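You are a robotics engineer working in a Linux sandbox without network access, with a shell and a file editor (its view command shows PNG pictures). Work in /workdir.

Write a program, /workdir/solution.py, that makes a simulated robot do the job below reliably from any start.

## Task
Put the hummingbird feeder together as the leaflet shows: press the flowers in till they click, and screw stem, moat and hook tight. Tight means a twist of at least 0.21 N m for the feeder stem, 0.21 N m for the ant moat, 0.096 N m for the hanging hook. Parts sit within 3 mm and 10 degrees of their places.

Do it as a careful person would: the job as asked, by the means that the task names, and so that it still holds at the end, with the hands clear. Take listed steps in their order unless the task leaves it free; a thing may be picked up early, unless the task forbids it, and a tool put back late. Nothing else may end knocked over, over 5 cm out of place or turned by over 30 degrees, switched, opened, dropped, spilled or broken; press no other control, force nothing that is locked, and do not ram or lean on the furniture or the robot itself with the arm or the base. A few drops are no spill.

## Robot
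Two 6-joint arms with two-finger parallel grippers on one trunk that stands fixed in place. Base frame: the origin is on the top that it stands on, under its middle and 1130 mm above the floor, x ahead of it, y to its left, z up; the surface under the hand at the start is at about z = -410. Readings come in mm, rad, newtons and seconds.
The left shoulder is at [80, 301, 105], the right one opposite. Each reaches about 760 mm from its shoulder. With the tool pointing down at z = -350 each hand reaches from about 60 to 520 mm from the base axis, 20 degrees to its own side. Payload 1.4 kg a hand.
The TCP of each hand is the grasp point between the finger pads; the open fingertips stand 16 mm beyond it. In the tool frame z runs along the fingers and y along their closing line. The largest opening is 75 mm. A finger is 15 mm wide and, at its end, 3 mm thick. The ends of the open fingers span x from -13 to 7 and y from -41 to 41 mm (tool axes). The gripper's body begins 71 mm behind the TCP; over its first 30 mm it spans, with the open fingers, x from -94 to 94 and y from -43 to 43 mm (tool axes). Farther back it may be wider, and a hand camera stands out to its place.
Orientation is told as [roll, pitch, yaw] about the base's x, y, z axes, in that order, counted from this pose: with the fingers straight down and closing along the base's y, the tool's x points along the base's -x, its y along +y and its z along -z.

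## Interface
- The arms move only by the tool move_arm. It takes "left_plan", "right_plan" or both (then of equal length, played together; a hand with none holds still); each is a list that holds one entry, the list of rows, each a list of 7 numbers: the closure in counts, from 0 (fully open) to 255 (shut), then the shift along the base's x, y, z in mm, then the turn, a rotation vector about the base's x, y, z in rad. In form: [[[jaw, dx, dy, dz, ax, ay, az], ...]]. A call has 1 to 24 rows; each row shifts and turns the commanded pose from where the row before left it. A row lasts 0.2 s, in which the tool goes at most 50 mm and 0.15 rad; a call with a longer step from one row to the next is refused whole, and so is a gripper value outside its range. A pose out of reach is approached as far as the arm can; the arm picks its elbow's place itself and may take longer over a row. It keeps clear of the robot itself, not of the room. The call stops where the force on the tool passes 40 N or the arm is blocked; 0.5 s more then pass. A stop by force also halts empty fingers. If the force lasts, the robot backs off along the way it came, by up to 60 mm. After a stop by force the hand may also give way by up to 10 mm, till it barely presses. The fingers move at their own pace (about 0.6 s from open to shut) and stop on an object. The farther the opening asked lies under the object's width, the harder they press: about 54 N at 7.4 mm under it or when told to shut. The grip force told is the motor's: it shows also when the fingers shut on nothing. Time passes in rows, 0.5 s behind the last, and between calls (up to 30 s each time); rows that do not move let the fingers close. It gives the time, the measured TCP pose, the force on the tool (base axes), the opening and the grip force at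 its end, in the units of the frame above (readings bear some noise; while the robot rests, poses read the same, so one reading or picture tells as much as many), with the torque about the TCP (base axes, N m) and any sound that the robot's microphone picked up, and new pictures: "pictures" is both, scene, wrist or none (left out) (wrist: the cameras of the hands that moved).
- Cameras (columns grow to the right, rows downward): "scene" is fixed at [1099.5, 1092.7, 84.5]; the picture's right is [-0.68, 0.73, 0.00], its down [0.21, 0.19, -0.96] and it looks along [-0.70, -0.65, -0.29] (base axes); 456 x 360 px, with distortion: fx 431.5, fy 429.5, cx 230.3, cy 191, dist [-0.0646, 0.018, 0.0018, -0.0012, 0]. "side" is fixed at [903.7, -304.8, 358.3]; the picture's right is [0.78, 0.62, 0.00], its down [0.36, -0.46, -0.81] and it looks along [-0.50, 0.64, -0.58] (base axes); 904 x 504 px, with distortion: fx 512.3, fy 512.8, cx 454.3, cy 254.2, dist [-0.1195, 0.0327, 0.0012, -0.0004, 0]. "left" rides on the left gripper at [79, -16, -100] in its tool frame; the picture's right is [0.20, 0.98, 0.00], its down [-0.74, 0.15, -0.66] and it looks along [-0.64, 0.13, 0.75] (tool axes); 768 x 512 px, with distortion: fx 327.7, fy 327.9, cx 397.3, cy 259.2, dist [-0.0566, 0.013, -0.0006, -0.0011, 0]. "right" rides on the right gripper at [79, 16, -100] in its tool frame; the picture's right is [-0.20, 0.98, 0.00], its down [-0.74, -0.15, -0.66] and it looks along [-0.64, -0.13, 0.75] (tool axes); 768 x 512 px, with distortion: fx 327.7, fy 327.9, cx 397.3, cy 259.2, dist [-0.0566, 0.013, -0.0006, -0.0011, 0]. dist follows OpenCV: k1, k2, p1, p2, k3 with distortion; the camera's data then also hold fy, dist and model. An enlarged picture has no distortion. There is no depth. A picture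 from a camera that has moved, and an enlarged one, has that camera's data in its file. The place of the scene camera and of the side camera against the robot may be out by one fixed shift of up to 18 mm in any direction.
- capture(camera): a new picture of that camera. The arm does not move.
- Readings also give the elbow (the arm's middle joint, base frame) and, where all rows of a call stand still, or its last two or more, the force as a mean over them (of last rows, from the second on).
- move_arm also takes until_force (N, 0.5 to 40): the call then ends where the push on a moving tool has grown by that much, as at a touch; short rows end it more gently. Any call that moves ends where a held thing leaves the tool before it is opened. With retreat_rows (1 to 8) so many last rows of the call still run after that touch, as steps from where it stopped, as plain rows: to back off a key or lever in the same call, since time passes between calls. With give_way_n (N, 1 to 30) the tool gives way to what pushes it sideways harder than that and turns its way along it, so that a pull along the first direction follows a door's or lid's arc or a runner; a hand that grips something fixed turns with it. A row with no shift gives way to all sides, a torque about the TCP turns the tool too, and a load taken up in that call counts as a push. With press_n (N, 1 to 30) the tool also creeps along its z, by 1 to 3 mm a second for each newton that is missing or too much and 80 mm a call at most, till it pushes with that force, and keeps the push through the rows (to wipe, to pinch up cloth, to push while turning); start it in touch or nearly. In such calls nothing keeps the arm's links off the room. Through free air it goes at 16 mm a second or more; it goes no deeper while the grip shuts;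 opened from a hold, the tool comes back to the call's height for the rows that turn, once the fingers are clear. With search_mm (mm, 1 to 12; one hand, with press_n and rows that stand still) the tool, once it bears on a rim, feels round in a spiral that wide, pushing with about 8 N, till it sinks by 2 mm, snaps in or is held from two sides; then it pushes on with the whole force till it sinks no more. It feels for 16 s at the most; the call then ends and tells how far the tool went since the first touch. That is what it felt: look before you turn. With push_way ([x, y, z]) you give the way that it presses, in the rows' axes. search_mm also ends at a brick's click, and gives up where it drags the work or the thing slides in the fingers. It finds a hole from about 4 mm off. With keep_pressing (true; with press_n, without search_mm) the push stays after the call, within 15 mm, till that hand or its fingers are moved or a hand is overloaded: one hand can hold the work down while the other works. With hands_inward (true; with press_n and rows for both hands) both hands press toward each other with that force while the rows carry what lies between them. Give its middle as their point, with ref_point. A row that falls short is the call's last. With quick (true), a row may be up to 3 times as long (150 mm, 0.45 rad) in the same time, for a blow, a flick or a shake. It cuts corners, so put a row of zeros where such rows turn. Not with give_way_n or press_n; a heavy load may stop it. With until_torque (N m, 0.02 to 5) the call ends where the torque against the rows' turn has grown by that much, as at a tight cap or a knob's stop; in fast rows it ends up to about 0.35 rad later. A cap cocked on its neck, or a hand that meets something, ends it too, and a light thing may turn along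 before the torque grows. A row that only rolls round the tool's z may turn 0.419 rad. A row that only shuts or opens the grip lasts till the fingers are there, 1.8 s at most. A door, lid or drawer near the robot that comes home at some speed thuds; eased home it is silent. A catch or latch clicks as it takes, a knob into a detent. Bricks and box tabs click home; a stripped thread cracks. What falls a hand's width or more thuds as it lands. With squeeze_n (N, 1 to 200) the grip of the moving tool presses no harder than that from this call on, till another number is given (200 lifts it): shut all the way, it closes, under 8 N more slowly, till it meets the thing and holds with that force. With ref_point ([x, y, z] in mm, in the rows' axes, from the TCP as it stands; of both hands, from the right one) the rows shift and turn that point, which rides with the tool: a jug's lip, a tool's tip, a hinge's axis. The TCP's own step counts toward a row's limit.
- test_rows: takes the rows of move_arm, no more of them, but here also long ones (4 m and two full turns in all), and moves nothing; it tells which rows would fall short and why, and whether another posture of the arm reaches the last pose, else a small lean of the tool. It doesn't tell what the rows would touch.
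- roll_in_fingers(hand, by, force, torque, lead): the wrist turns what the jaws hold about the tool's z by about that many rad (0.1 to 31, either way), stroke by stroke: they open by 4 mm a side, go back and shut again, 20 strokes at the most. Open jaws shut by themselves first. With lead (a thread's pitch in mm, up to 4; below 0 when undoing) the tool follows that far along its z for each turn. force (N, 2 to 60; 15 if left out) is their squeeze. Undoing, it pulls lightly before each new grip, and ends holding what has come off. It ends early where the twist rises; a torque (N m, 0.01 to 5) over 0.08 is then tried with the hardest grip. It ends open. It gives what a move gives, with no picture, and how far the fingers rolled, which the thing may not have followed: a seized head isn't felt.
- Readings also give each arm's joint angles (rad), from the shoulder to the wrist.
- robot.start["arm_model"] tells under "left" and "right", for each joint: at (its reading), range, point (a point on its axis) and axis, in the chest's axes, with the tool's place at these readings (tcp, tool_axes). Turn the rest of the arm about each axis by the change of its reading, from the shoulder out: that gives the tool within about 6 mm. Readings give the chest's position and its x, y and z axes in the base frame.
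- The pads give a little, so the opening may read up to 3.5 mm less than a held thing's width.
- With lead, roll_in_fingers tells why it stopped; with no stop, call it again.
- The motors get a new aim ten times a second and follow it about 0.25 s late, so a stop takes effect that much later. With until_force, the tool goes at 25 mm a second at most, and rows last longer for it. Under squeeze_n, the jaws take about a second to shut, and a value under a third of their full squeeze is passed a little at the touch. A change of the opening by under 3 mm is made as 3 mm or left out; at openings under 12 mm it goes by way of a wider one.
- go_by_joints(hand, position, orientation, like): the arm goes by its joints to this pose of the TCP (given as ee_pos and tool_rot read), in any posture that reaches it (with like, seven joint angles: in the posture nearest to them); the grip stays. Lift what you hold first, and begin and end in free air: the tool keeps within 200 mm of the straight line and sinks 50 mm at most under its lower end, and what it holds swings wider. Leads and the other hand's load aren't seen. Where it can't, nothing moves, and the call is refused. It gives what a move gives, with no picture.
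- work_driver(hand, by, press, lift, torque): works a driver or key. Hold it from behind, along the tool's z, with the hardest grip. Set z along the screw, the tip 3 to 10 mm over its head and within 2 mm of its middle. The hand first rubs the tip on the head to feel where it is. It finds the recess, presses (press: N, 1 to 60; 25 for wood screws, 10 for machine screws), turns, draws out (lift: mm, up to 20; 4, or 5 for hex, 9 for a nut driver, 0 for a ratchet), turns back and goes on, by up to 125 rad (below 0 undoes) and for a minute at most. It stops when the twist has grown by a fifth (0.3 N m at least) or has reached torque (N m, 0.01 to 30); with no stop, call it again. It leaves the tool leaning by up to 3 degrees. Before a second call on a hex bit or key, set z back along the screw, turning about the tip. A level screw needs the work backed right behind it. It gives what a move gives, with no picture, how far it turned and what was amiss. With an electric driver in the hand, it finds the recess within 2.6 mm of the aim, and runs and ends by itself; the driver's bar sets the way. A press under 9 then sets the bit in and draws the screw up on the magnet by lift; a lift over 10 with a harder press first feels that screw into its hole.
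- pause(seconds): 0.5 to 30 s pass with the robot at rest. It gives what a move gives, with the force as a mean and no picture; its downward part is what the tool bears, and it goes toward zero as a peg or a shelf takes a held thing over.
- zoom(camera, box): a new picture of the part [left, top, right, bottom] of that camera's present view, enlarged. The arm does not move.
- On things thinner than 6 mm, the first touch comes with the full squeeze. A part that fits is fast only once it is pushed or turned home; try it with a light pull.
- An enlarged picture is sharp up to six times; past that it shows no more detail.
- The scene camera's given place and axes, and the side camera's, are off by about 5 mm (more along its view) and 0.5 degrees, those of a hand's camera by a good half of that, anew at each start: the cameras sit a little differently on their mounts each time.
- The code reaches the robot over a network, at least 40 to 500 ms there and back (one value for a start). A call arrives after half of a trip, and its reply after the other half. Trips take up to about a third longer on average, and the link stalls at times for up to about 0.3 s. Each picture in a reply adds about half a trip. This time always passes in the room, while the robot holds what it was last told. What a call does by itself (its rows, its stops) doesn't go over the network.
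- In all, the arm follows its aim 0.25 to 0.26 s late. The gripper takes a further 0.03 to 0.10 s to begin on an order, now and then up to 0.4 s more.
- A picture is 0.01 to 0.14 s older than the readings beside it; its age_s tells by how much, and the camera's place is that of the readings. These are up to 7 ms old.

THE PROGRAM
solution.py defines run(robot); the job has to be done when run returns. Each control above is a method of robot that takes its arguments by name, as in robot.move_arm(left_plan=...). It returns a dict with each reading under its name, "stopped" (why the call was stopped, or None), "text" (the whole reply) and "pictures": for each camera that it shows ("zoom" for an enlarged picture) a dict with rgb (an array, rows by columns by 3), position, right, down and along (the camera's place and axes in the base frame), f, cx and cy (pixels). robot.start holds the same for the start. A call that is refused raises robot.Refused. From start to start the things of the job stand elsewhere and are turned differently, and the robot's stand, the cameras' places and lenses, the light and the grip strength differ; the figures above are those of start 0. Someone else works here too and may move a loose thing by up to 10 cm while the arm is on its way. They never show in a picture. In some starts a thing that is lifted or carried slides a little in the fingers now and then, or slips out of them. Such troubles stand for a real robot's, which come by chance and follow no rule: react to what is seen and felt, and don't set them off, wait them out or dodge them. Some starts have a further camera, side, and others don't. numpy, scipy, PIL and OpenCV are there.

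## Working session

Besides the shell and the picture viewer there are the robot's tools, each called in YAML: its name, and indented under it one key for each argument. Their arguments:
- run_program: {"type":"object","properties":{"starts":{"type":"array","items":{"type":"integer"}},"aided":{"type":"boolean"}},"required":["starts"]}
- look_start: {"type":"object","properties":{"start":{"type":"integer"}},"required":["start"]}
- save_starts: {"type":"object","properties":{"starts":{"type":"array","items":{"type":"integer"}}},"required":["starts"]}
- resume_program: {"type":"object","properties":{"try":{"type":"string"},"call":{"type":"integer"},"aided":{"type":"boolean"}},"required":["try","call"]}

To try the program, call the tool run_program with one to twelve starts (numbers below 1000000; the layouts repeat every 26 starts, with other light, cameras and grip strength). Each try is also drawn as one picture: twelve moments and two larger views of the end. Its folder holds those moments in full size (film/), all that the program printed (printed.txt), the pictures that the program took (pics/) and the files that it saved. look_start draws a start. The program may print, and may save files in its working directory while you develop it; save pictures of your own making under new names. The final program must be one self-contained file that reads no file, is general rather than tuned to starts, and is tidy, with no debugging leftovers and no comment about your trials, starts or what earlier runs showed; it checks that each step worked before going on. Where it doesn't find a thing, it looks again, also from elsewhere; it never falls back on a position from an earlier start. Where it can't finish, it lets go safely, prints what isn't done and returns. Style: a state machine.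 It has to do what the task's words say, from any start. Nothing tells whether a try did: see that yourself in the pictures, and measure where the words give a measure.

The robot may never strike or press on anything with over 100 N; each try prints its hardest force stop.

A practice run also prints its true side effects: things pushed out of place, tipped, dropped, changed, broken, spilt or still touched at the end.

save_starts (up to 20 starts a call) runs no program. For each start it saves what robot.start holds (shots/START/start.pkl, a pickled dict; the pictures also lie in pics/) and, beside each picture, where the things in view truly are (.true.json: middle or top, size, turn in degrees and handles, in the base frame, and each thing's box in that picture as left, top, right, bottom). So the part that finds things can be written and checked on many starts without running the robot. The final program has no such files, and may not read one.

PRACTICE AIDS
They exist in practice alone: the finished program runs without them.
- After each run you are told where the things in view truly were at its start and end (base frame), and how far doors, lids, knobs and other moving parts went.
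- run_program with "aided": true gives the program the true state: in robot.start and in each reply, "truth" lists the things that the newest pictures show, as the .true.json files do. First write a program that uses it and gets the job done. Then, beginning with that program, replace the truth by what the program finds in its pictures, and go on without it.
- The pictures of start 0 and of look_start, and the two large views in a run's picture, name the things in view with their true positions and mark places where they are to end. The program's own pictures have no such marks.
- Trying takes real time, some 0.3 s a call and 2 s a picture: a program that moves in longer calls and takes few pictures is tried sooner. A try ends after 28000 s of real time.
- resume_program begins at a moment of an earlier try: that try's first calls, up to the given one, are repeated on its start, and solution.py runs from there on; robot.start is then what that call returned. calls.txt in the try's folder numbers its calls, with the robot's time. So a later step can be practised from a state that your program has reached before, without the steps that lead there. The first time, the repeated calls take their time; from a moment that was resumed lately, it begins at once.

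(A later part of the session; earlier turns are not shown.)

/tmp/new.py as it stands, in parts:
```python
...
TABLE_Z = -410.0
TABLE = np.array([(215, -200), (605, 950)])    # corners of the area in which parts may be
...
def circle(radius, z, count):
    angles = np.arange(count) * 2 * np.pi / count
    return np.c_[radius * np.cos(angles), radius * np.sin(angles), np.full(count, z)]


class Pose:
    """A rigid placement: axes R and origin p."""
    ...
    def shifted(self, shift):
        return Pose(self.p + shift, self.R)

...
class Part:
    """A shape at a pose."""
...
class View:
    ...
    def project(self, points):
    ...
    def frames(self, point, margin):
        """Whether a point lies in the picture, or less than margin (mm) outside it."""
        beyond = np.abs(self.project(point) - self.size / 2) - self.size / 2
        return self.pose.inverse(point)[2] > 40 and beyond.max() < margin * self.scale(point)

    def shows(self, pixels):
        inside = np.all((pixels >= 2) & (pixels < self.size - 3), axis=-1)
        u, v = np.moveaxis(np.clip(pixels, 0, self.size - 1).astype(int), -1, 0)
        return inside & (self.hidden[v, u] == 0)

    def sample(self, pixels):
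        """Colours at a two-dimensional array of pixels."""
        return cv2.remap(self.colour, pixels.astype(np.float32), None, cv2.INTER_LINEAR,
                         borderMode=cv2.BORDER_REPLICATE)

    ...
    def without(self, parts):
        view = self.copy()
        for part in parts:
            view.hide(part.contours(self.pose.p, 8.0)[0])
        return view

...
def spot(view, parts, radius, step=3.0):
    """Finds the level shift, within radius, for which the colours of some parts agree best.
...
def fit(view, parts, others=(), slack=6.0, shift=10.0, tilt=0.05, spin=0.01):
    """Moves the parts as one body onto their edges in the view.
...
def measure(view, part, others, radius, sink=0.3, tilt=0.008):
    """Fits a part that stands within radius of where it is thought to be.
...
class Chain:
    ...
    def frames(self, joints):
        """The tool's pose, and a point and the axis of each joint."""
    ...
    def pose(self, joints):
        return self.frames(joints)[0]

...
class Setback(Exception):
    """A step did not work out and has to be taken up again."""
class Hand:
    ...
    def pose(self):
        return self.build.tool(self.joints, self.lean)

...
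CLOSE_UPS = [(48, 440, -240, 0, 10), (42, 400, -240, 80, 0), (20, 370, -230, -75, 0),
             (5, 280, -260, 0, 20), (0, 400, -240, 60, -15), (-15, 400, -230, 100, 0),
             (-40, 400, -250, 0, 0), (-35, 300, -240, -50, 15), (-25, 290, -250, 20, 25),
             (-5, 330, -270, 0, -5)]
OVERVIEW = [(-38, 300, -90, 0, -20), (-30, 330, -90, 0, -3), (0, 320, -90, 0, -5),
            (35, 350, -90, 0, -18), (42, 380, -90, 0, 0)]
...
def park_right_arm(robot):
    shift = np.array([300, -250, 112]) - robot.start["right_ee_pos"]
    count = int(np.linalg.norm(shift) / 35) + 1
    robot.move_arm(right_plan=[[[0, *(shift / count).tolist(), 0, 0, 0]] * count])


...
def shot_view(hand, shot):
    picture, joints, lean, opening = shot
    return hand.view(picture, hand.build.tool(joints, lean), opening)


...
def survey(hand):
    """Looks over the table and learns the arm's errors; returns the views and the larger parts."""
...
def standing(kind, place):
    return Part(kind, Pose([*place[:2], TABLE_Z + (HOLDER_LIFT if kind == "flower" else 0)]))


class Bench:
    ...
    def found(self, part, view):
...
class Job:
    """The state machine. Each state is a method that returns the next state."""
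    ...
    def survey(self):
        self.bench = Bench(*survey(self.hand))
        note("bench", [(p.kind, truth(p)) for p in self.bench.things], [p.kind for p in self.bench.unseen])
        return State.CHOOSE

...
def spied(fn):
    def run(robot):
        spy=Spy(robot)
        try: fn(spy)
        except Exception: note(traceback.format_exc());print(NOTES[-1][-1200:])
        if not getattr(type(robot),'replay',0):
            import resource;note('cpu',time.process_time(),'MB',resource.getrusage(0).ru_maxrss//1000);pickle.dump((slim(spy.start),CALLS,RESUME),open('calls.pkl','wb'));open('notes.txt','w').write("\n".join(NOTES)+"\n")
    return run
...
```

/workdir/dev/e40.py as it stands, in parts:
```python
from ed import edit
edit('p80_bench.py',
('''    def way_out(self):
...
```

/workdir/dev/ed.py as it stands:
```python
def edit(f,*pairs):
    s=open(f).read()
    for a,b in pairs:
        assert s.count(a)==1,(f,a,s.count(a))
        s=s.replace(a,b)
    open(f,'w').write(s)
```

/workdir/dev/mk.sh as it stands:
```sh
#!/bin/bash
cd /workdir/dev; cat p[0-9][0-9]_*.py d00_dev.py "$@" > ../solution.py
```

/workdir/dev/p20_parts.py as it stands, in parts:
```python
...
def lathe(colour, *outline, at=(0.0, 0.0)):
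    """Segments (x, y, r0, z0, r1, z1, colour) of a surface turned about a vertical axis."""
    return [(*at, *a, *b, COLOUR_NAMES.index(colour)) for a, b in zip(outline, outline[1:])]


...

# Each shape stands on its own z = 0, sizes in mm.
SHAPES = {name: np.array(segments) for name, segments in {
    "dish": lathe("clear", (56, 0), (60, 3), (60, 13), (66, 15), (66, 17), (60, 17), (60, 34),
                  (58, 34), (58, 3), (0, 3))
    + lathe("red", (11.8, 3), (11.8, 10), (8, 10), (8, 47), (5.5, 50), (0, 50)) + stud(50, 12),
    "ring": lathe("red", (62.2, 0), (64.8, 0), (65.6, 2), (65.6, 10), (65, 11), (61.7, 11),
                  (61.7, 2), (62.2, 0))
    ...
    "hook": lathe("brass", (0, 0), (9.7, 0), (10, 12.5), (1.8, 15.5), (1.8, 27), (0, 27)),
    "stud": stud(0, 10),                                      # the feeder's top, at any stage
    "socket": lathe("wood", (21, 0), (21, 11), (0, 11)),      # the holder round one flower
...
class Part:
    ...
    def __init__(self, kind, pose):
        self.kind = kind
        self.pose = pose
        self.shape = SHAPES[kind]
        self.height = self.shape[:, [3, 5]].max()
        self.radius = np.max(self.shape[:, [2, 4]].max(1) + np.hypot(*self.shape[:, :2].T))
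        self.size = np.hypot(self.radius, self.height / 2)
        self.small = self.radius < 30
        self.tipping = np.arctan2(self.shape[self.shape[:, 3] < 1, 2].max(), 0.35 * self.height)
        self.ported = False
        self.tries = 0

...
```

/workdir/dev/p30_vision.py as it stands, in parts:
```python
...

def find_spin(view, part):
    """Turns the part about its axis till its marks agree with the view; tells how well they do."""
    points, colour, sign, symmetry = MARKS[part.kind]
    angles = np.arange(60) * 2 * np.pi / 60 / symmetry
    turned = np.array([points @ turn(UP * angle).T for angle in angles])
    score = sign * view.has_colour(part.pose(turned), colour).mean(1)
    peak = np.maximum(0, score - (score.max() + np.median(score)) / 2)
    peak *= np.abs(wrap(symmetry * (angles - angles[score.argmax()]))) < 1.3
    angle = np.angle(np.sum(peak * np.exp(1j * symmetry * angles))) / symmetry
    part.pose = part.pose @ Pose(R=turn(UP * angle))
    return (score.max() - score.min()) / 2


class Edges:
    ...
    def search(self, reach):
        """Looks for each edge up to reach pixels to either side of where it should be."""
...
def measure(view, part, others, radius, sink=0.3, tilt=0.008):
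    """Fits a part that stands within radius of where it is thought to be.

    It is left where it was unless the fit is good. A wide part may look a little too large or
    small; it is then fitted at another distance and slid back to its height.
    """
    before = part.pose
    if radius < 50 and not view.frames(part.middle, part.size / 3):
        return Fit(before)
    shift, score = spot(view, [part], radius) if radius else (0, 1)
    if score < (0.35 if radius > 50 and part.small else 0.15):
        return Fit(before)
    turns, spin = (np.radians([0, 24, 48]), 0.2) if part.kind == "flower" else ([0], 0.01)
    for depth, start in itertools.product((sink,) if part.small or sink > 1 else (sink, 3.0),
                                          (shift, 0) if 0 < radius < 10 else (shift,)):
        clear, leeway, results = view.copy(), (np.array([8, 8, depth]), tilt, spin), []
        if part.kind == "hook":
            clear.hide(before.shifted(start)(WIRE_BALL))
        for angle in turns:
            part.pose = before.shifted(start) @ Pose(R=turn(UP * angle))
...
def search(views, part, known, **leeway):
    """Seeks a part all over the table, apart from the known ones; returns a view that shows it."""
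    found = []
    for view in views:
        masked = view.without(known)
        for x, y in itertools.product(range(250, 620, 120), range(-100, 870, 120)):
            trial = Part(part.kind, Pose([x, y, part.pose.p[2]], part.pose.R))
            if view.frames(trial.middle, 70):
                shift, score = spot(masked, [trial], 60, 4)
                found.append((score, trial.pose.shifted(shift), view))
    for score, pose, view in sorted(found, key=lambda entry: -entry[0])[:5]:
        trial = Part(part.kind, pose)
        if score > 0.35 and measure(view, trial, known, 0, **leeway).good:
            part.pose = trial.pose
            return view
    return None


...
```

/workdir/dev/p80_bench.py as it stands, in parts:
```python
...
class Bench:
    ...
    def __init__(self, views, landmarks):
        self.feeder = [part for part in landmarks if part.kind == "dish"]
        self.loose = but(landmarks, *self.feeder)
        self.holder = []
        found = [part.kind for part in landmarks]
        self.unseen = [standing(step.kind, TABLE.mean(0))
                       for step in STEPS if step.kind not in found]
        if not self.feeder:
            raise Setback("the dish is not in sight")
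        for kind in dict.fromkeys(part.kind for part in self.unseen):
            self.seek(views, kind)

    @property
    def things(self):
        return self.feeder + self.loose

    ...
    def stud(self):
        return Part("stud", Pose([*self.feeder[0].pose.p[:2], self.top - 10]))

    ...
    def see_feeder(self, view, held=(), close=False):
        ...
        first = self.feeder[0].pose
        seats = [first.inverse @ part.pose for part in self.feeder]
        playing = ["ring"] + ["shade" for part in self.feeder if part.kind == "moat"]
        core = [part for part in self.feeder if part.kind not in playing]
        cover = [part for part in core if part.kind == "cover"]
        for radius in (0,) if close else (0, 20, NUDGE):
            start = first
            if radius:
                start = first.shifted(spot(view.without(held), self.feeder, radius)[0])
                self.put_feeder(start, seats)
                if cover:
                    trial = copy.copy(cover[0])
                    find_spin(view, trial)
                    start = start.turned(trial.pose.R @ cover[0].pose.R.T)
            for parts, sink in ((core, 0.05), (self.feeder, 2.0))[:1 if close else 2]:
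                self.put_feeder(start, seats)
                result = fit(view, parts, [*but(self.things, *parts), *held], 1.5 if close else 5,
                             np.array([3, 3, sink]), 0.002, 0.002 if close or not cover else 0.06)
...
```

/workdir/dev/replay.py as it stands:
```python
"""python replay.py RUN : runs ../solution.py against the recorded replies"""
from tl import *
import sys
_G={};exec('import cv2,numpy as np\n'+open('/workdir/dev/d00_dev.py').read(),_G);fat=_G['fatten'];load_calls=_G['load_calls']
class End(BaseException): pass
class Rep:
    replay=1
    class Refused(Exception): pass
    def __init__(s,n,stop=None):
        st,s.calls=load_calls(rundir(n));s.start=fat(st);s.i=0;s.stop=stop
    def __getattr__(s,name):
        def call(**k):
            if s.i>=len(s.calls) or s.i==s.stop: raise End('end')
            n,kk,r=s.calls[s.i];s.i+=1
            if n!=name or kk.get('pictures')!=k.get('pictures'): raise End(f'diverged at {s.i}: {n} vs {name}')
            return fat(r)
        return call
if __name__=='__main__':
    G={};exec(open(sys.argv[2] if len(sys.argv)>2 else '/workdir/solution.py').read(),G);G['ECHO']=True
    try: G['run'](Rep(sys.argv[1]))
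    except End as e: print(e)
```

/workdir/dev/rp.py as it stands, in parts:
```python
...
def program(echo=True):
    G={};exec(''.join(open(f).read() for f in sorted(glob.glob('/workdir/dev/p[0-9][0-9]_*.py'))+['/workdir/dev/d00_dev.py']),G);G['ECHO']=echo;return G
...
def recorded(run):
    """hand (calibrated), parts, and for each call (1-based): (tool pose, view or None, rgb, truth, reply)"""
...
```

View /workdir/runs/038_start326/film.png

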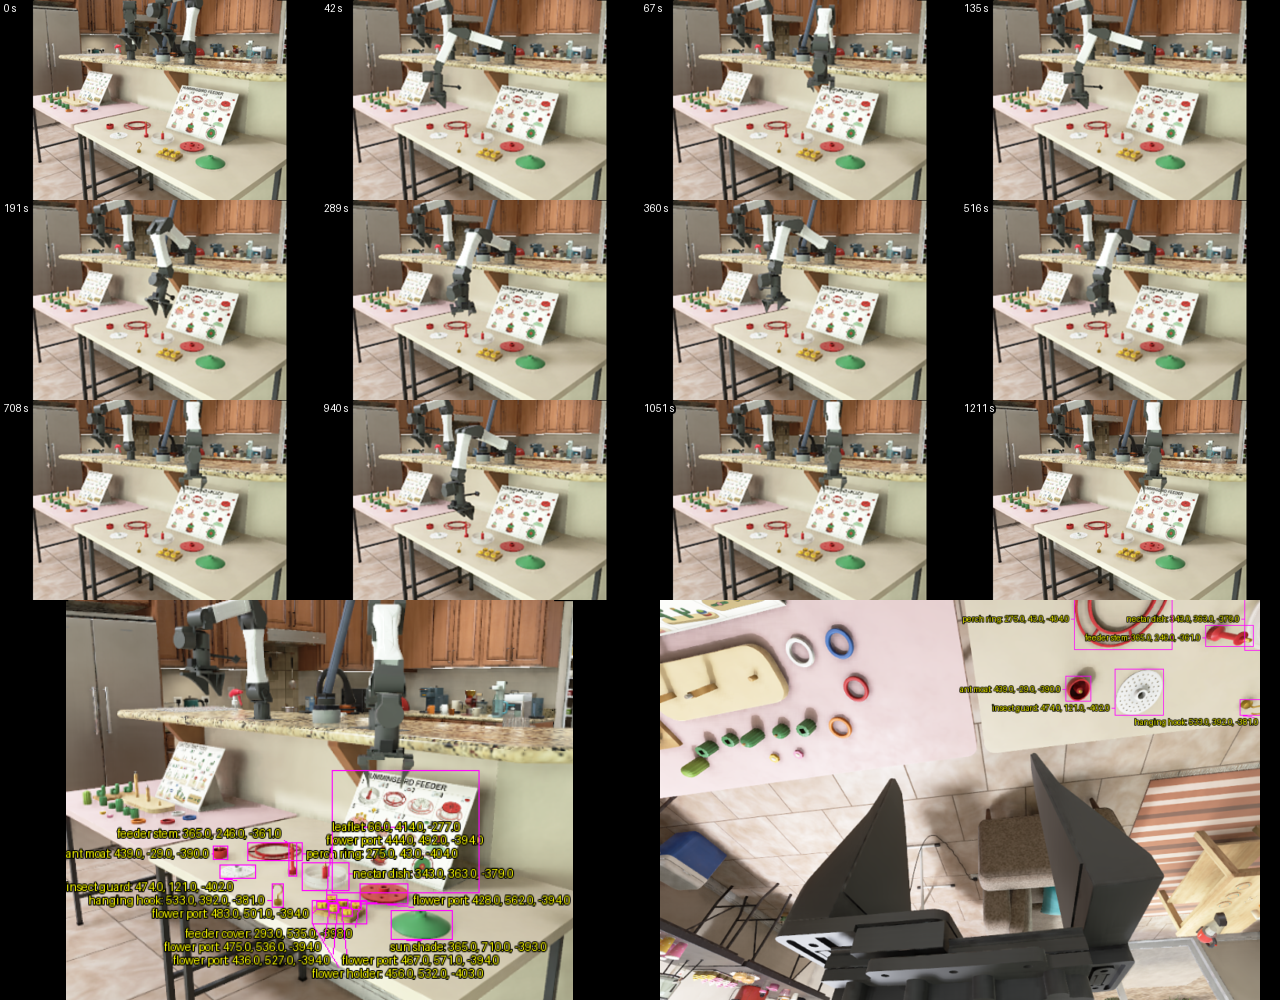

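```bash
cd /workdir/dev; cat > ds.py <<'EOF'
def only_survey(robot):
    job=Job(robot);park_right_arm(robot)
    try: job.survey();print('found',[p.kind for p in job.bench.things],'unseen',[p.kind for p in job.bench.unseen])
    except Setback as e: print('SETBACK',e)
run=spied(only_survey)
EOF
./mk.sh ds.py; cd ../runs/038_start326/pics; python3 - <<'EOF'
import cv2,numpy as np,glob
F=sorted(glob.glob('*_left.png'),key=lambda f:int(f.split('_')[0]))[12:18];print(F)
I=[cv2.imread(f) for f in F]
cv2.imwrite('/tmp/v.png',np.vstack([np.hstack(I[i:i+2]) for i in (0,2)]))
EOF
```

```text
['046_left.png', '049_left.png', '051_left.png', '054_left.png', '056_left.png', '060_left.png']
```

View /tmp/v.png

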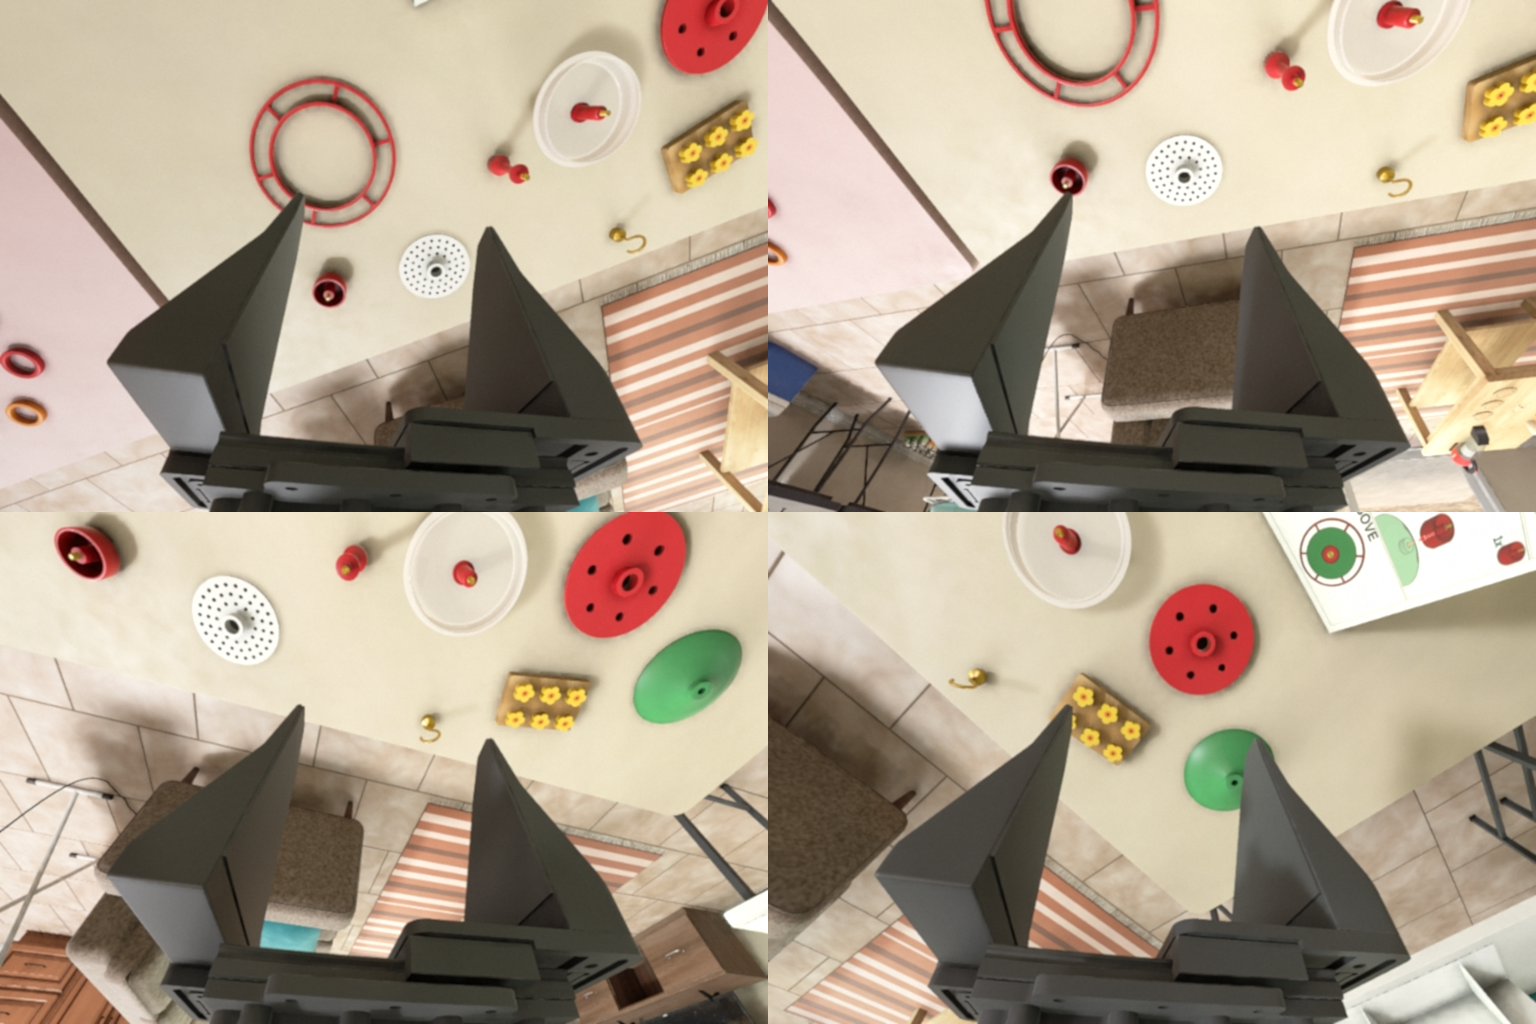

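run_program:
  starts: [326]

```text
start 326: the program ran to its end; ended at 70 s after 46 calls; force stops 0; side effects: none; picture: runs/039_start326/film.png
truly, at the start (base frame, mm): nectar dish middle [343.0, 363.0, -379.0], turned 76.0 degrees; perch ring middle [275.0, 43.0, -404.0], turned 83.0 degrees; insect guard middle [474.0, 121.0, -402.0], turned 91.0 degrees; feeder cover middle [293.0, 535.0, -398.0], turned 94.0 degrees; sun shade middle [365.0, 710.0, -393.0], turned 80.0 degrees; flower port middle [483.0, 501.0, -394.0], turned 103.0 degrees; flower port middle [475.0, 536.0, -394.0], turned 103.0 degrees; flower port middle [467.0, 571.0, -394.0], turned 103.0 degrees; flower port middle [444.0, 492.0, -394.0], turned 103.0 degrees; flower port middle [436.0, 527.0, -394.0], turned 103.0 degrees; flower port middle [428.0, 562.0, -394.0], turned 103.0 degrees; feeder stem middle [365.0, 246.0, -361.0], turned 122.0 degrees; ant moat middle [439.0, -29.0, -390.0], turned 86.0 degrees; hanging hook middle [533.0, 392.0, -381.0], turned 124.0 degrees
truly, at the end (base frame, mm): nectar dish middle [343.0, 363.0, -379.0], turned 76.0 degrees; perch ring middle [275.0, 43.0, -404.0], turned 83.0 degrees; insect guard middle [474.0, 121.0, -402.0], turned 91.0 degrees; feeder cover middle [293.0, 535.0, -398.0], turned 94.0 degrees; sun shade middle [365.0, 710.0, -393.0], turned 80.0 degrees; flower port middle [483.0, 501.0, -394.0], turned 103.0 degrees; flower port middle [475.0, 536.0, -394.0], turned 103.0 degrees; flower port middle [467.0, 571.0, -394.0], turned 103.0 degrees; flower port middle [444.0, 492.0, -394.0], turned 103.0 degrees; flower port middle [436.0, 527.0, -394.0], turned 103.0 degrees; flower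 port middle [428.0, 562.0, -394.0], turned 103.0 degrees; feeder stem middle [365.0, 246.0, -361.0], turned 122.0 degrees; ant moat middle [439.0, -29.0, -390.0], turned 86.0 degrees; hanging hook middle [533.0, 392.0, -381.0], turned 124.0 degrees; flower holder middle [456.0, 532.0, -403.0], turned 103.0 degrees; leaflet middle [66.0, 414.0, -277.0], turned 91.0 degrees
SETBACK the dish is not in sight
```

```bash
cd /workdir/dev; cat > t60.py <<'EOF'
from rp import *
import sys
def shots_of(run):
    G=program(False);r=Rep(run);G['park_right_arm'](r);H=G['Hand'](r)
    H.table_colour=G['table_colour'](G['shot_view'](H,G['visit'](H,OVERVIEW[2])))
    G['see_fingertips'](H);S=[G['visit'](H,o) for o in CLOSE_UPS];G['see_fingertips'](H);S+=[G['visit'](H,o) for o in OVERVIEW]
    return H,S
if __name__=='__main__':
  for run,xy in (('39_326',(343,363)),('34_312',None),('34_318',None)):
    H,S=shots_of(run);print(run,H.table_colour)
    if xy is None: xy=recorded(run)[1]['dish'].pose.p[:2]
    for s in S[10:]:
        v=shot_view(H,s);p=standing('dish',xy)
        if not v.frames(p.middle,70): continue
        sh,sc=spot(v,[p],60,4);q=standing('dish',p.pose.p+sh);r=measure(v,q,[],0,8,0.03)
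        q=standing('dish',xy);r2=measure(v,q,[],0,8,0.03);r3=fit(v,[standing('dish',xy)],[],15,10,0.03)
        pts=r3.pose(circle(40,3,24))[None];px=v.project(pts);c=np.median(v.sample(px)[v.shows(px)],0)
        pts=r3.pose(circle(85,0,24))[None];px=v.project(pts);t=np.median(v.sample(px)[v.shows(px)],0)
        print('  ',sh,round(sc,2),round(r.share,2),round(r2.share,2),round(r3.share,2),(r3.pose.p-p.pose.p).round(),c.round(2),t.round(2),(c/t).round(2))
EOF
python3 t60.py 2>&1 | grep -v -E "calibrated|survey"
```

```text
39_326 [238.59 227.68 201.06]
   [ 8 16  0] 0.25 0.88 0.54 0.88 [ 5.  9. 10.] [0.91 0.91 0.95] [0.93 0.92 0.9 ] [0.99 0.99 1.05]
   [ 8 16  0] 0.15 0.89 0.0 0.18 [ 2. 11.  5.] [0.98 0.98 1.02] [1.02 1.02 1.01] [0.96 0.96 1.01]
   [-20   4   0] 0.16 0.94 0.0 0.16 [-9. -0.  1.] [0.97 0.97 1.01] [1.   0.99 0.98] [0.97 0.98 1.03]
   [-28 -16   0] 0.11 0.0 0.0 0.02 [-1. -0.  0.] [0.93 0.93 0.93] [0.94 0.94 0.92] [0.99 0.99 1.  ]
34_312 [148.25 133.75 111.36]
   [-20   4   0] 0.95 0.94 0.0 0.12 [-10.  -0.  -2.] [0.87 0.89 0.95] [0.91 0.92 0.91] [0.96 0.97 1.05]
   [-16   4   0] 0.39 1.0 0.0 0.02 [-0.  1.  0.] [0.87 0.9  0.97] [0.92 0.93 0.9 ] [0.94 0.98 1.08]
   [-16   0   0] 0.78 1.0 0.0 1.0 [-17.  -3.   4.] [0.89 0.92 0.99] [0.94 0.94 0.91] [0.95 0.98 1.08]
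   [-8  4  0] 0.78 0.88 0.81 0.87 [-8.  2.  2.] [0.93 0.96 1.02] [0.97 0.97 0.95] [0.95 0.99 1.08]
34_318 [193.01 191.9  172.92]
   [24 -8  0] 0.9 0.93 0.0 0.07 [ 7. -3.  2.] [1.08 1.1  1.18] [1.12 1.12 1.14] [0.96 0.98 1.04]
   [32  8  0] 0.85 0.94 0.0 0.1 [ 7. -4.  0.] [1.04 1.06 1.16] [1.14 1.14 1.14] [0.91 0.94 1.02]
   [ 4 16  0] 0.85 0.91 0.0 0.19 [ 0.  8. -2.] [0.96 0.99 1.08] [1.02 1.02 1.01] [0.94 0.97 1.07]
   [-24  12   0] 0.76 0.82 0.0 0.04 [-7.  3. -2.] [0.85 0.87 0.94] [0.95 0.95 0.94] [0.89 0.92 1.  ]
```

```bash
cd /workdir/dev; python3 - <<'EOF'
import glob,cv2,numpy as np
R={}
for d in sorted(glob.glob('/workdir/runs/0[23]*_start*')):
    F=sorted(glob.glob(d+'/pics/00[3-5]_left.png'))
    if not F or int(d.split('/')[-1][:3])<26: continue
    im=cv2.imread(F[0])[:,:,::-1];R[d.split('/')[-1]]=np.median(im[40:170,150:620].reshape(-1,3),0)
L=sorted(R.items(),key=lambda kv:-kv[1].sum())
print(len(L));[print(k,v) for k,v in L[:14]+L[-4:]]
print(sorted([(round(v[2]/v[0],2),k) for k,v in R.items()])[-6:])
EOF
python3 - <<'EOF'
from ed import edit
edit('p30_vision.py',('''    if score < (0.35 if radius > 50 and part.small else 0.15):
''','''    if score < (0.05 if part.kind == "dish" else 0.35 if radius > 50 and part.small else 0.15):
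'''),
('''    """Seeks a part all over the table, apart from the known ones; returns a view that shows it."""
''','''    """Seeks a part all over the table, apart from the known ones; returns a view that shows it.

    In bright light the pale parts hardly differ from the table, so a wide part also counts as
    found where its colours agree little but its edges agree well.
    """
'''),
('''    for score, pose, view in sorted(found, key=lambda entry: -entry[0])[:5]:
        trial = Part(part.kind, pose)
        if score > 0.35 and measure(view, trial, known, 0, **leeway).good:
            part.pose = trial.pose
            return view
''','''    found.sort(key=lambda entry: -entry[0])
    for count, least, share in [(5, 0.35, 0.5)] + ([] if part.small else [(25, 0.05, 0.8)]):
        for score, pose, view in found[:count]:
            trial = Part(part.kind, pose)
            if score > least and measure(view, trial, known, 0, **leeway).share > share:
                part.pose = trial.pose
                return view
'''))
EOF
cat > t61.py <<'EOF'
from rp import *
import sys,time
G=program(True);r=Rep(sys.argv[1]);t=time.time()
j=G['Job'](G['Spy'](r));G['park_right_arm'](r);j.survey()
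print([(p.kind,p.pose.p[:2].round()) for p in j.bench.things],time.time()-t)
EOF
python3 t61.py 39_326 | cut -c1-700
```

```text
109
032_start274 [249. 247. 224.]
038_start326 [239. 228. 202.]
039_start326 [239. 228. 202.]
038_start335 [219. 218. 201.]
038_start334 [223. 210. 180.]
034_start315 [205. 207. 192.]
027_start180 [220. 201. 173.]
028_start216 [208. 201. 180.]
028_start220 [209. 198. 169.]
031_start220 [209. 198. 169.]
026_start153 [212. 192. 168.]
031_start261 [196. 191. 174.]
034_start318 [194. 192. 173.]
027_start205 [187. 190. 172.]
031_start256 [133. 122. 104.]
034_start323 [128. 120. 104.]
033_start307 [131. 120. 100.]
026_start15 [122. 115.  99.]
[(np.float64(0.92), '035_start354'), (np.float64(0.92), '038_start335'), (np.float64(0.94), '034_start315'), (np.float64(0.97), '035_start356'), (np.float64(1.01), '032_start272'), (np.float64(1.01), '033_start306')]
[45] calibrated 1.24 0.56
[45] survey [1, 2, 2, 3, 3, 5, 2, 1, 3, 3, 5, 4, 6, 2, 2] 12
[45] calibrated 1.04 0.54
[45] survey [1, 2, 2, 5, 3, 5, 2, 2, 4, 3, 5, 4, 6, 3, 2] 12
[45] calibrated 1.04 0.54
[45] survey [1, 2, 2, 5, 3, 5, 2, 2, 4, 3, 5, 4, 6, 3, 2] 12
[45] bench [('dish', ''), ('guard', ''), ('cover', ''), ('shade', ''), ('moat', ''), ('stem', ''), ('ring', ''), ('flower', ''), ('flower', ''), ('flower', ''), ('flower', ''), ('flower', ''), ('flower', ''), ('hook', '')] []
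[('dish', array([357., 356.])), ('guard', array([490., 112.])), ('cover', array([306., 529.])), ('shade', array([379., 703.])), ('moat', array([454., -39.])), ('stem', array([379., 239.])), ('ring', array([287.,  33.])), ('flower', array([491., 535.])), ('flower', array([483., 566.])), ('flower', array([499., 495.])), ('flower', array([443., 557.])), ('flower', array([459., 487.])), ('flower', array([451., 522.])), ('hook', array([547., 385.]))] 40.67044925689697
```

```bash
cd /workdir/dev; cat > t62.py <<'EOF'
from rp import *
import sys,time,io,contextlib
from multiprocessing import Pool
def job(run):
    G=program(False);r=Rep(run);G['park_right_arm'](r);H=G['Hand'](r)
    H.table_colour=G['table_colour'](G['shot_view'](H,G['visit'](H,OVERVIEW[2])))
    G['see_fingertips'](H);S=[G['visit'](H,o) for o in CLOSE_UPS];G['see_fingertips'](H);S+=[G['visit'](H,o) for o in OVERVIEW]
    views=[G['shot_view'](H,s) for s in S[10:]];out=[]
    m0=G['measure'];log=[]
    def m(view,part,*a,**k):
        res=m0(view,part,*a,**k);log.append((round(res.share,2),*part.pose.p[:2].round().astype(int).tolist()));return res
    G['measure']=m
    for kind in ('dish','ring','guard'):
        p=G['Part'](kind,Pose([0,0,TABLE_Z]));log.clear();v=G['search'](views,p,[],sink=8,tilt=0.03)
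        out.append((kind,v is not None,len(log),max(log)))
    # false positives: the part itself is masked out
    for kind in ('dish','guard'):
        p=G['Part'](kind,Pose([0,0,TABLE_Z]));G['search'](views,p,[],sink=8,tilt=0.03);log.clear()
        if run in ('39_326','32_274','34_315','33_306'):
            big=G['Part']('ring',p.pose);q=G['Part'](kind,Pose([0,0,TABLE_Z]))
            G['search']([v.without([p,big]) for v in views],q,[],sink=8,tilt=0.03);out.append(('masked',kind,max(log or [0])))
    return run,out
with Pool(2) as p:
    for r in p.imap(job,['39_326','32_274','34_315','33_306','27_180','28_216']): print(*r,flush=True)
EOF
timeout 200 python3 t62.py | sed 's/np.float64//g'; grep -v -E "^[0-9]+ [0-9.]+ s (move_arm|capture|zoom)$" ../runs/038_start329/calls.txt | head
```

```text
39_326 [('dish', True, 15, ((0.88), 348, 372)), ('ring', False, 25, ((0.68), 251, 58)), ('guard', True, 1, ((0.96), 457, 126)), ('masked', 'dish', (0.0, 662, 668)), ('masked', 'guard', (0.0, 650, 172))]
32_274 [('dish', True, 1, ((0.9), 350, 366)), ('ring', True, 1, ((0.78), 256, 53)), ('guard', True, 1, ((0.96), 462, 123)), ('masked', 'dish', (0.0, 654, 672)), ('masked', 'guard', (0.0, 550, 320))]
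34_315 [('dish', True, 1, ((0.95), 289, 321)), ('ring', True, 1, ((0.73), 276, 43)), ('guard', True, 2, ((0.96), 484, 117)), ('masked', 'dish', (0.0, 670, 668)), ('masked', 'guard', ((0.6), 304, 305))]
33_306 [('dish', True, 1, ((0.87), 329, 319)), ('ring', True, 1, ((0.6), 288, 112)), ('guard', True, 1, ((0.95), 488, 111)), ('masked', 'dish', ((0.9), 325, 721)), ('masked', 'guard', (0.0, 642, 176))]
27_180 [('dish', True, 1, ((0.97), 333, 311)), ('ring', True, 1, ((0.73), 279, 109)), ('guard', True, 1, ((0.96), 492, 149))]
28_216 [('dish', True, 1, ((0.89), 302, 286)), ('ring', True, 1, ((0.73), 286, 35)), ('guard', True, 1, ((0.96), 492, 112))]
```

```bash
cd /workdir/dev; cp old/v37/p30_vision.py .; python3 - <<'EOF'
from ed import edit
edit('p20_parts.py',('''# Each shape stands on its own z = 0, sizes in mm.
''','''POST = lathe("red", (11.8, 3), (11.8, 10), (8, 10), (8, 47), (5.5, 50), (0, 50)) + stud(50, 12)

# Each shape stands on its own z = 0, sizes in mm.
'''),('''                  (58, 34), (58, 3), (0, 3))
    + lathe("red", (11.8, 3), (11.8, 10), (8, 10), (8, 47), (5.5, 50), (0, 50)) + stud(50, 12),
''','''                  (58, 34), (58, 3), (0, 3)) + POST,
'''),('''    "stud": stud(0, 10),  ''','''    "post": POST,                                             # the dish's middle
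    "stud": stud(0, 10),  '''))
edit('p30_vision.py',('''def find_spin(view, part):''','''def spot_part(view, part, radius, step=3.0):
    """Spots one part. In bright light the clear dish has the table's colour, but its post shows."""
    shift, score = spot(view, [part], radius, step)
    if part.kind == "dish" and score < 0.35:
        return spot(view, [Part("post", part.pose)], radius, step)
    return shift, score


def find_spin(view, part):'''),
('''    shift, score = spot(view, [part], radius) if radius else (0, 1)''','''    shift, score = spot_part(view, part, radius) if radius else (0, 1)'''),
('''                shift, score = spot(masked, [trial], 60, 4)''','''                shift, score = spot_part(masked, trial, 60, 4)'''),
('''key=lambda entry: -entry[0])[:5]:
        trial = Part(part.kind, pose)''','''key=lambda entry: -entry[0])[:5 if part.small else 15]:
        trial = Part(part.kind, pose)'''))
edit('p80_bench.py',('''                start = first.shifted(spot(view.without(held), self.feeder, radius)[0])
''','''                start = first.shifted(spot(view.without(held), self.feeder, radius)[0])
'''))
EOF
sed -i "s/for kind in ('dish','guard'):/for kind in ('dish',):/; s/if run in ('39_326','32_274','34_315','33_306'):/if 1:/; s/out.append((kind,v is not None,len(log),max(log)))/out.append((kind,v is not None,len(log),log[-1]))/" t62.py; timeout 300 python3 t62.py | sed 's/np.float64//g'
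```

```text
multiprocessing.pool.RemoteTraceback: 
"""
Traceback (most recent call last):
  File "/workdir/dev/t62.py", line 14, in job
    p=G['Part'](kind,Pose([0,0,TABLE_Z]));log.clear();v=G['search'](views,p,[],sink=8,tilt=0.03)
                                                        ~~~~~~~~~~~^^^^^^^^^^^^^^^^^^^^^^^^^^^^^
  File "<string>", line 605, in search
  File "<string>", line 441, in spot_part
  File "<string>", line 210, in __init__
ValueError: zero-size array to reduction operation maximum which has no identity
"""

The above exception was the direct cause of the following exception:

Traceback (most recent call last):
  File "/workdir/dev/t62.py", line 24, in <module>
    for r in p.imap(job,['39_326','32_274','34_315','33_306','27_180','28_216']): print(*r,flush=True)
             ~~~~~~^^^^^^^^^^^^^^^^^^^^^^^^^^^^^^^^^^^^^^^^^^^^^^^^^^^^^^^^^^^^^
ValueError: zero-size array to reduction operation maximum which has no identity
```

```bash
cd /workdir/dev; python3 - <<'EOF'
from ed import edit
edit('p20_parts.py',('''        self.tipping = np.arctan2(self.shape[self.shape[:, 3] < 1, 2].max(), 0.35 * self.height)
''','''        foot = self.shape[self.shape[:, 3] < self.shape[:, 3].min() + 1]
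        self.tipping = np.arctan2(foot[:, 2].max(), 0.35 * self.height)
'''))
EOF
timeout 300 python3 t62.py | sed 's/np.float64//g'
```

```text
multiprocessing.pool.RemoteTraceback: 
"""
Traceback (most recent call last):
  File "/workdir/dev/t62.py", line 15, in job
    out.append((kind,v is not None,len(log),log[-1]))
                                            ~~~^^^^
IndexError: list index out of range
"""

The above exception was the direct cause of the following exception:

Traceback (most recent call last):
  File "/workdir/dev/t62.py", line 24, in <module>
    for r in p.imap(job,['39_326','32_274','34_315','33_306','27_180','28_216']): print(*r,flush=True)
             ~~~~~~^^^^^^^^^^^^^^^^^^^^^^^^^^^^^^^^^^^^^^^^^^^^^^^^^^^^^^^^^^^^^
IndexError: list index out of range
```

```bash
cd /workdir/dev; sed -i "s/len(log),log\[-1\]))/len(log),log[-1:]))/" t62.py; timeout 300 python3 t62.py | sed 's/np.float64//g'
```

```text
39_326 [('dish', True, 2, [((0.85), 311, 340)]), ('ring', False, 0, []), ('guard', True, 1, [((0.96), 457, 126)]), ('masked', 'dish', ((0.57), 342, 244))]
32_274 [('dish', True, 1, [((0.9), 350, 366)]), ('ring', True, 1, [((0.78), 256, 53)]), ('guard', True, 1, [((0.96), 462, 123)]), ('masked', 'dish', (0.0, 466, 120))]
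34_315 [('dish', True, 1, [((0.95), 289, 321)]), ('ring', True, 1, [((0.73), 276, 43)]), ('guard', True, 2, [((0.96), 484, 117)]), ('masked', 'dish', (0.0, 514, 16))]
33_306 [('dish', True, 1, [((0.87), 329, 319)]), ('ring', True, 1, [((0.6), 288, 112)]), ('guard', True, 1, [((0.95), 488, 111)]), ('masked', 'dish', (0.0, 514, 320))]
27_180 [('dish', True, 1, [((0.97), 333, 311)]), ('ring', True, 1, [((0.73), 279, 109)]), ('guard', True, 1, [((0.96), 492, 149)]), ('masked', 'dish', (0.0, 562, 276))]
28_216 [('dish', True, 1, [((0.89), 302, 286)]), ('ring', True, 1, [((0.73), 286, 35)]), ('guard', True, 1, [((0.96), 492, 112)]), ('masked', 'dish', (0.0, 646, 308))]
```

```bash
cd /workdir/dev; python3 - <<'EOF'
from ed import edit
edit('p30_vision.py',('''        trial = Part(part.kind, pose)
        if score > 0.35 and measure(view, trial, known, 0, **leeway).good:
''','''        trial, least = Part(part.kind, pose), 0.7 if part.kind == "dish" else 0.5
        if score > 0.35 and measure(view, trial, known, 0, **leeway).share > least:
'''))
EOF
diff <(cat old/v37/p[0-9][0-9]_*.py) <(cat p[0-9][0-9]_*.py); python3 t61.py 39_326 | cut -c1-500; cat dv.py; ./mk.sh dv.py
```

```text
146a147,148
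> POST = lathe("red", (11.8, 3), (11.8, 10), (8, 10), (8, 47), (5.5, 50), (0, 50)) + stud(50, 12)
> 
150,151c152
<                   (58, 34), (58, 3), (0, 3))
<     + lathe("red", (11.8, 3), (11.8, 10), (8, 10), (8, 47), (5.5, 50), (0, 50)) + stud(50, 12),
---
>                   (58, 34), (58, 3), (0, 3)) + POST,
168a170
>     "post": POST,                                             # the dish's middle
208c210,211
<         self.tipping = np.arctan2(self.shape[self.shape[:, 3] < 1, 2].max(), 0.35 * self.height)
---
>         foot = self.shape[self.shape[:, 3] < self.shape[:, 3].min() + 1]
>         self.tipping = np.arctan2(foot[:, 2].max(), 0.35 * self.height)
434a438,445
> def spot_part(view, part, radius, step=3.0):
>     """Spots one part. In bright light the clear dish has the table's colour, but its post shows."""
>     shift, score = spot(view, [part], radius, step)
>     if part.kind == "dish" and score < 0.35:
>         return spot(view, [Part("post", part.pose)], radius, step)
>     return shift, score
> 
> 
564c575
<     shift, score = spot(view, [part], radius) if radius else (0, 1)
---
>     shift, score = spot_part(view, part, radius) if radius else (0, 1)
595c606
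<                 shift, score = spot(masked, [trial], 60, 4)
---
>                 shift, score = spot_part(masked, trial, 60, 4)
597,599c608,610
<     for score, pose, view in sorted(found, key=lambda entry: -entry[0])[:5]:
<         trial = Part(part.kind, pose)
<         if score > 0.35 and measure(view, trial, known, 0, **leeway).good:
---
>     for score, pose, view in sorted(found, key=lambda entry: -entry[0])[:5 if part.small else 15]:
>         trial, least = Part(part.kind, pose), 0.7 if part.kind == "dish" else 0.5
>         if score > 0.35 and measure(view, trial, known, 0, **leeway).share > least:
[45] calibrated 1.22 0.57
[45] survey [1, 2, 2, 4, 3, 5, 2, 1, 3, 3, 5, 4, 6, 3, 2] 12
[45] calibrated 1.03 0.54
[45] survey [1, 2, 2, 5, 3, 5, 2, 2, 4, 3, 5, 4, 6, 3, 2] 12
[45] calibrated 1.04 0.55
[45] survey [1, 2, 2, 5, 3, 5, 2, 2, 4, 3, 5, 4, 6, 3, 2] 12
[45] bench [('dish', ''), ('guard', ''), ('cover', ''), ('shade', ''), ('moat', ''), ('stem', ''), ('ring', ''), ('flower', ''), ('flower', ''), ('flower', ''), ('flower', ''), ('flower', ''), ('flower', ''), ('hook', '')] []
[('dish', array([357., 356.])), ('guard', array([490., 112.])), ('cover', array([306., 529.])), ('shade', array([379., 703.])), ('moat', array([454., -39.])), ('stem', array([379., 239.])), ('ring', array([287.,  33.])), ('flower', array([491., 535.])), ('flower', array([482., 566.])), ('flower', array([499., 495.])), ('flower', array([443., 557.])), ('flower', array([459., 487.])), ('flower', array([451., 522.])), ('hook', array([547., 385.]))] 39.92210626602173
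TIME_LIMIT=3300
run=spied(run)
```

```bash
cd /workdir/dev; python3 - <<'EOF'
from ed import edit
edit('p30_vision.py',('''    for score, pose, view in sorted(found, key=lambda entry: -entry[0])[:5 if part.small else 15]:
        trial, least = Part(part.kind, pose), 0.7 if part.kind == "dish" else 0.5
''','''    count, least = (15, 0.7) if part.kind == "dish" else (5, 0.5)      # the stem is like its post
    for score, pose, view in sorted(found, key=lambda entry: -entry[0])[:count]:
        trial = Part(part.kind, pose)
'''))
edit('p80_bench.py',('''        if not self.feeder:
            raise Setback("the dish is not in sight")
''','''        if not self.feeder:
            dish = standing("dish", TABLE.mean(0))
            if not search(views, dish, self.loose):
                raise Setback("the dish is not in sight")
            self.feeder = [standing("dish", dish.pose.p)]
'''))
EOF
cat > t63.py <<'EOF'
from rp import *
import sys,time
G=program(False);r=Rep(sys.argv[1]);G['LANDMARKS'].remove('dish')
j=G['Job'](G['Spy'](r));G['park_right_arm'](r);j.survey()
print([(p.kind,p.pose.p.round(1)) for p in j.bench.things[:3]],len(j.bench.things))
EOF
python3 t63.py 39_326; ./mk.sh dv.py
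```

```text
[('dish', array([ 356.3,  354.9, -410. ])), ('guard', array([ 489.6,  112. , -410. ])), ('cover', array([ 306.3,  529.1, -410. ]))] 14
```

run_program:
  starts: [326,329]
  aided: true

```text
start 326: the program ran to its end; ended at 1934 s after 1044 calls; force stops 0; side effects: none; picture: runs/040_start326/film.png
truly, at the start (base frame, mm): nectar dish middle [343.0, 363.0, -379.0], turned 76.0 degrees; perch ring middle [275.0, 43.0, -404.0], turned 83.0 degrees; insect guard middle [474.0, 121.0, -402.0], turned 91.0 degrees; feeder cover middle [293.0, 535.0, -398.0], turned 94.0 degrees; sun shade middle [365.0, 710.0, -393.0], turned 80.0 degrees; flower port middle [483.0, 501.0, -394.0], turned 103.0 degrees; flower port middle [475.0, 536.0, -394.0], turned 103.0 degrees; flower port middle [467.0, 571.0, -394.0], turned 103.0 degrees; flower port middle [444.0, 492.0, -394.0], turned 103.0 degrees; flower port middle [436.0, 527.0, -394.0], turned 103.0 degrees; flower port middle [428.0, 562.0, -394.0], turned 103.0 degrees; feeder stem middle [365.0, 246.0, -361.0], turned 122.0 degrees; ant moat middle [439.0, -29.0, -390.0], turned 86.0 degrees; hanging hook middle [533.0, 392.0, -381.0], turned 124.0 degrees
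truly, at the end (base frame, mm): nectar dish middle [354.0, 366.0, -379.0], turned 65.0 degrees; perch ring middle [354.0, 366.0, -386.0], turned 129.0 degrees; insect guard middle [354.0, 366.0, -392.0], turned 10.0 degrees; feeder cover middle [354.0, 366.0, -370.0], turned 50.0 degrees; sun shade middle [354.0, 366.0, -288.0], turned 29.0 degrees; flower port middle [328.0, 335.0, -370.0], turned 97.0 degrees; flower port middle [314.0, 372.0, -370.0], turned 126.0 degrees; flower port middle [340.0, 403.0, -370.0], turned 99.0 degrees; flower port middle [379.0, 397.0, -370.0], turned 96.0 degrees; flower port middle [393.0, 359.0, -370.0], turned 52.0 degrees; flower port middle [368.0, 328.0, -370.0], turned 63.0 degrees; feeder stem middle [354.0, 366.0, -310.0], turned 117.0 degrees; ant moat middle [354.0, 366.0, -252.0], turned 34.0 degrees; hanging hook middle [353.0, 366.0, -213.0], turned -178.0 degrees; leaflet middle [66.0, 414.0, -277.0], turned 91.0 degrees
The feeder is put together.

start 329: the program ran to its end; ended at 1843 s after 1002 calls; force stops 0; side effects: none; picture: runs/040_start329/film.png
truly, at the start (base frame, mm): nectar dish middle [314.0, 346.0, -379.0], turned 71.0 degrees; perch ring middle [289.0, 121.0, -404.0], turned 65.0 degrees; insect guard middle [514.0, 146.0, -402.0], turned 96.0 degrees; feeder cover middle [311.0, 517.0, -398.0], turned 91.0 degrees; sun shade middle [312.0, 734.0, -393.0], turned 68.0 degrees; flower port middle [456.0, 505.0, -394.0], turned 77.0 degrees; flower port middle [464.0, 540.0, -394.0], turned 77.0 degrees; flower port middle [472.0, 575.0, -394.0], turned 77.0 degrees; flower port middle [417.0, 514.0, -394.0], turned 77.0 degrees; flower port middle [425.0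, 549.0, -394.0], turned 77.0 degrees; flower port middle [433.0, 584.0, -394.0], turned 77.0 degrees; feeder stem middle [472.0, 257.0, -361.0], turned 92.0 degrees; ant moat middle [455.0, 13.0, -390.0], turned 77.0 degrees; hanging hook middle [442.0, 360.0, -381.0], turned 109.0 degrees
truly, at the end (base frame, mm): nectar dish middle [305.0, 349.0, -379.0], turned 57.0 degrees; perch ring middle [305.0, 349.0, -386.0], turned 101.0 degrees; insect guard middle [305.0, 349.0, -392.0], turned -143.0 degrees; feeder cover middle [305.0, 349.0, -370.0], turned 43.0 degrees; sun shade middle [305.0, 349.0, -288.0], turned 2.0 degrees; flower port middle [296.0, 388.0, -370.0], turned 25.0 degrees; flower port middle [267.0, 360.0, -370.0], turned 49.0 degrees; flower port middle [276.0, 321.0, -370.0], turned 57.0 degrees; flower port middle [314.0, 310.0, -370.0], turned -26.0 degrees; flower port middle [343.0, 337.0, -370.0], turned 49.0 degrees; flower port middle [334.0, 376.0, -370.0], turned 72.0 degrees; feeder stem middle [305.0, 349.0, -310.0], turned 79.0 degrees; ant moat middle [305.0, 349.0, -252.0], turned 96.0 degrees; hanging hook middle [305.0, 349.0, -213.0], turned 36.0 degrees
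The feeder is put together.
```

```bash
cd /workdir/dev; grep -h -E "SETBACK|leant|!" ../runs/040_*/notes.txt | grep -v "heard: snap\|torque grew" | cut -c1-150 | head; python3 fin.py; mkdir -p old/v40; cp p[0-9][0-9]_*.py final.py old/v40/; cp final.py ../solution.py; cd ..; python3 -m py_compile solution.py; grep -c -E "note\(|truth|open\(|pickle" solution.py; awk 'length>100' solution.py | wc -l; md5sum solution.py
```

```text
[128] ! ['stopped in row 6 (left hand): the held thing left the tool; the commanded pose is now the measured one']
[128] SETBACK the arm was stopped on its way
[586] ! ['stopped in row 6 (left hand): the held thing left the tool; the commanded pose is now the measured one']
[586] SETBACK the arm was stopped on its way
2182 lines
0
0
894ac6c06fc8102d18452b7686557694  solution.py
```

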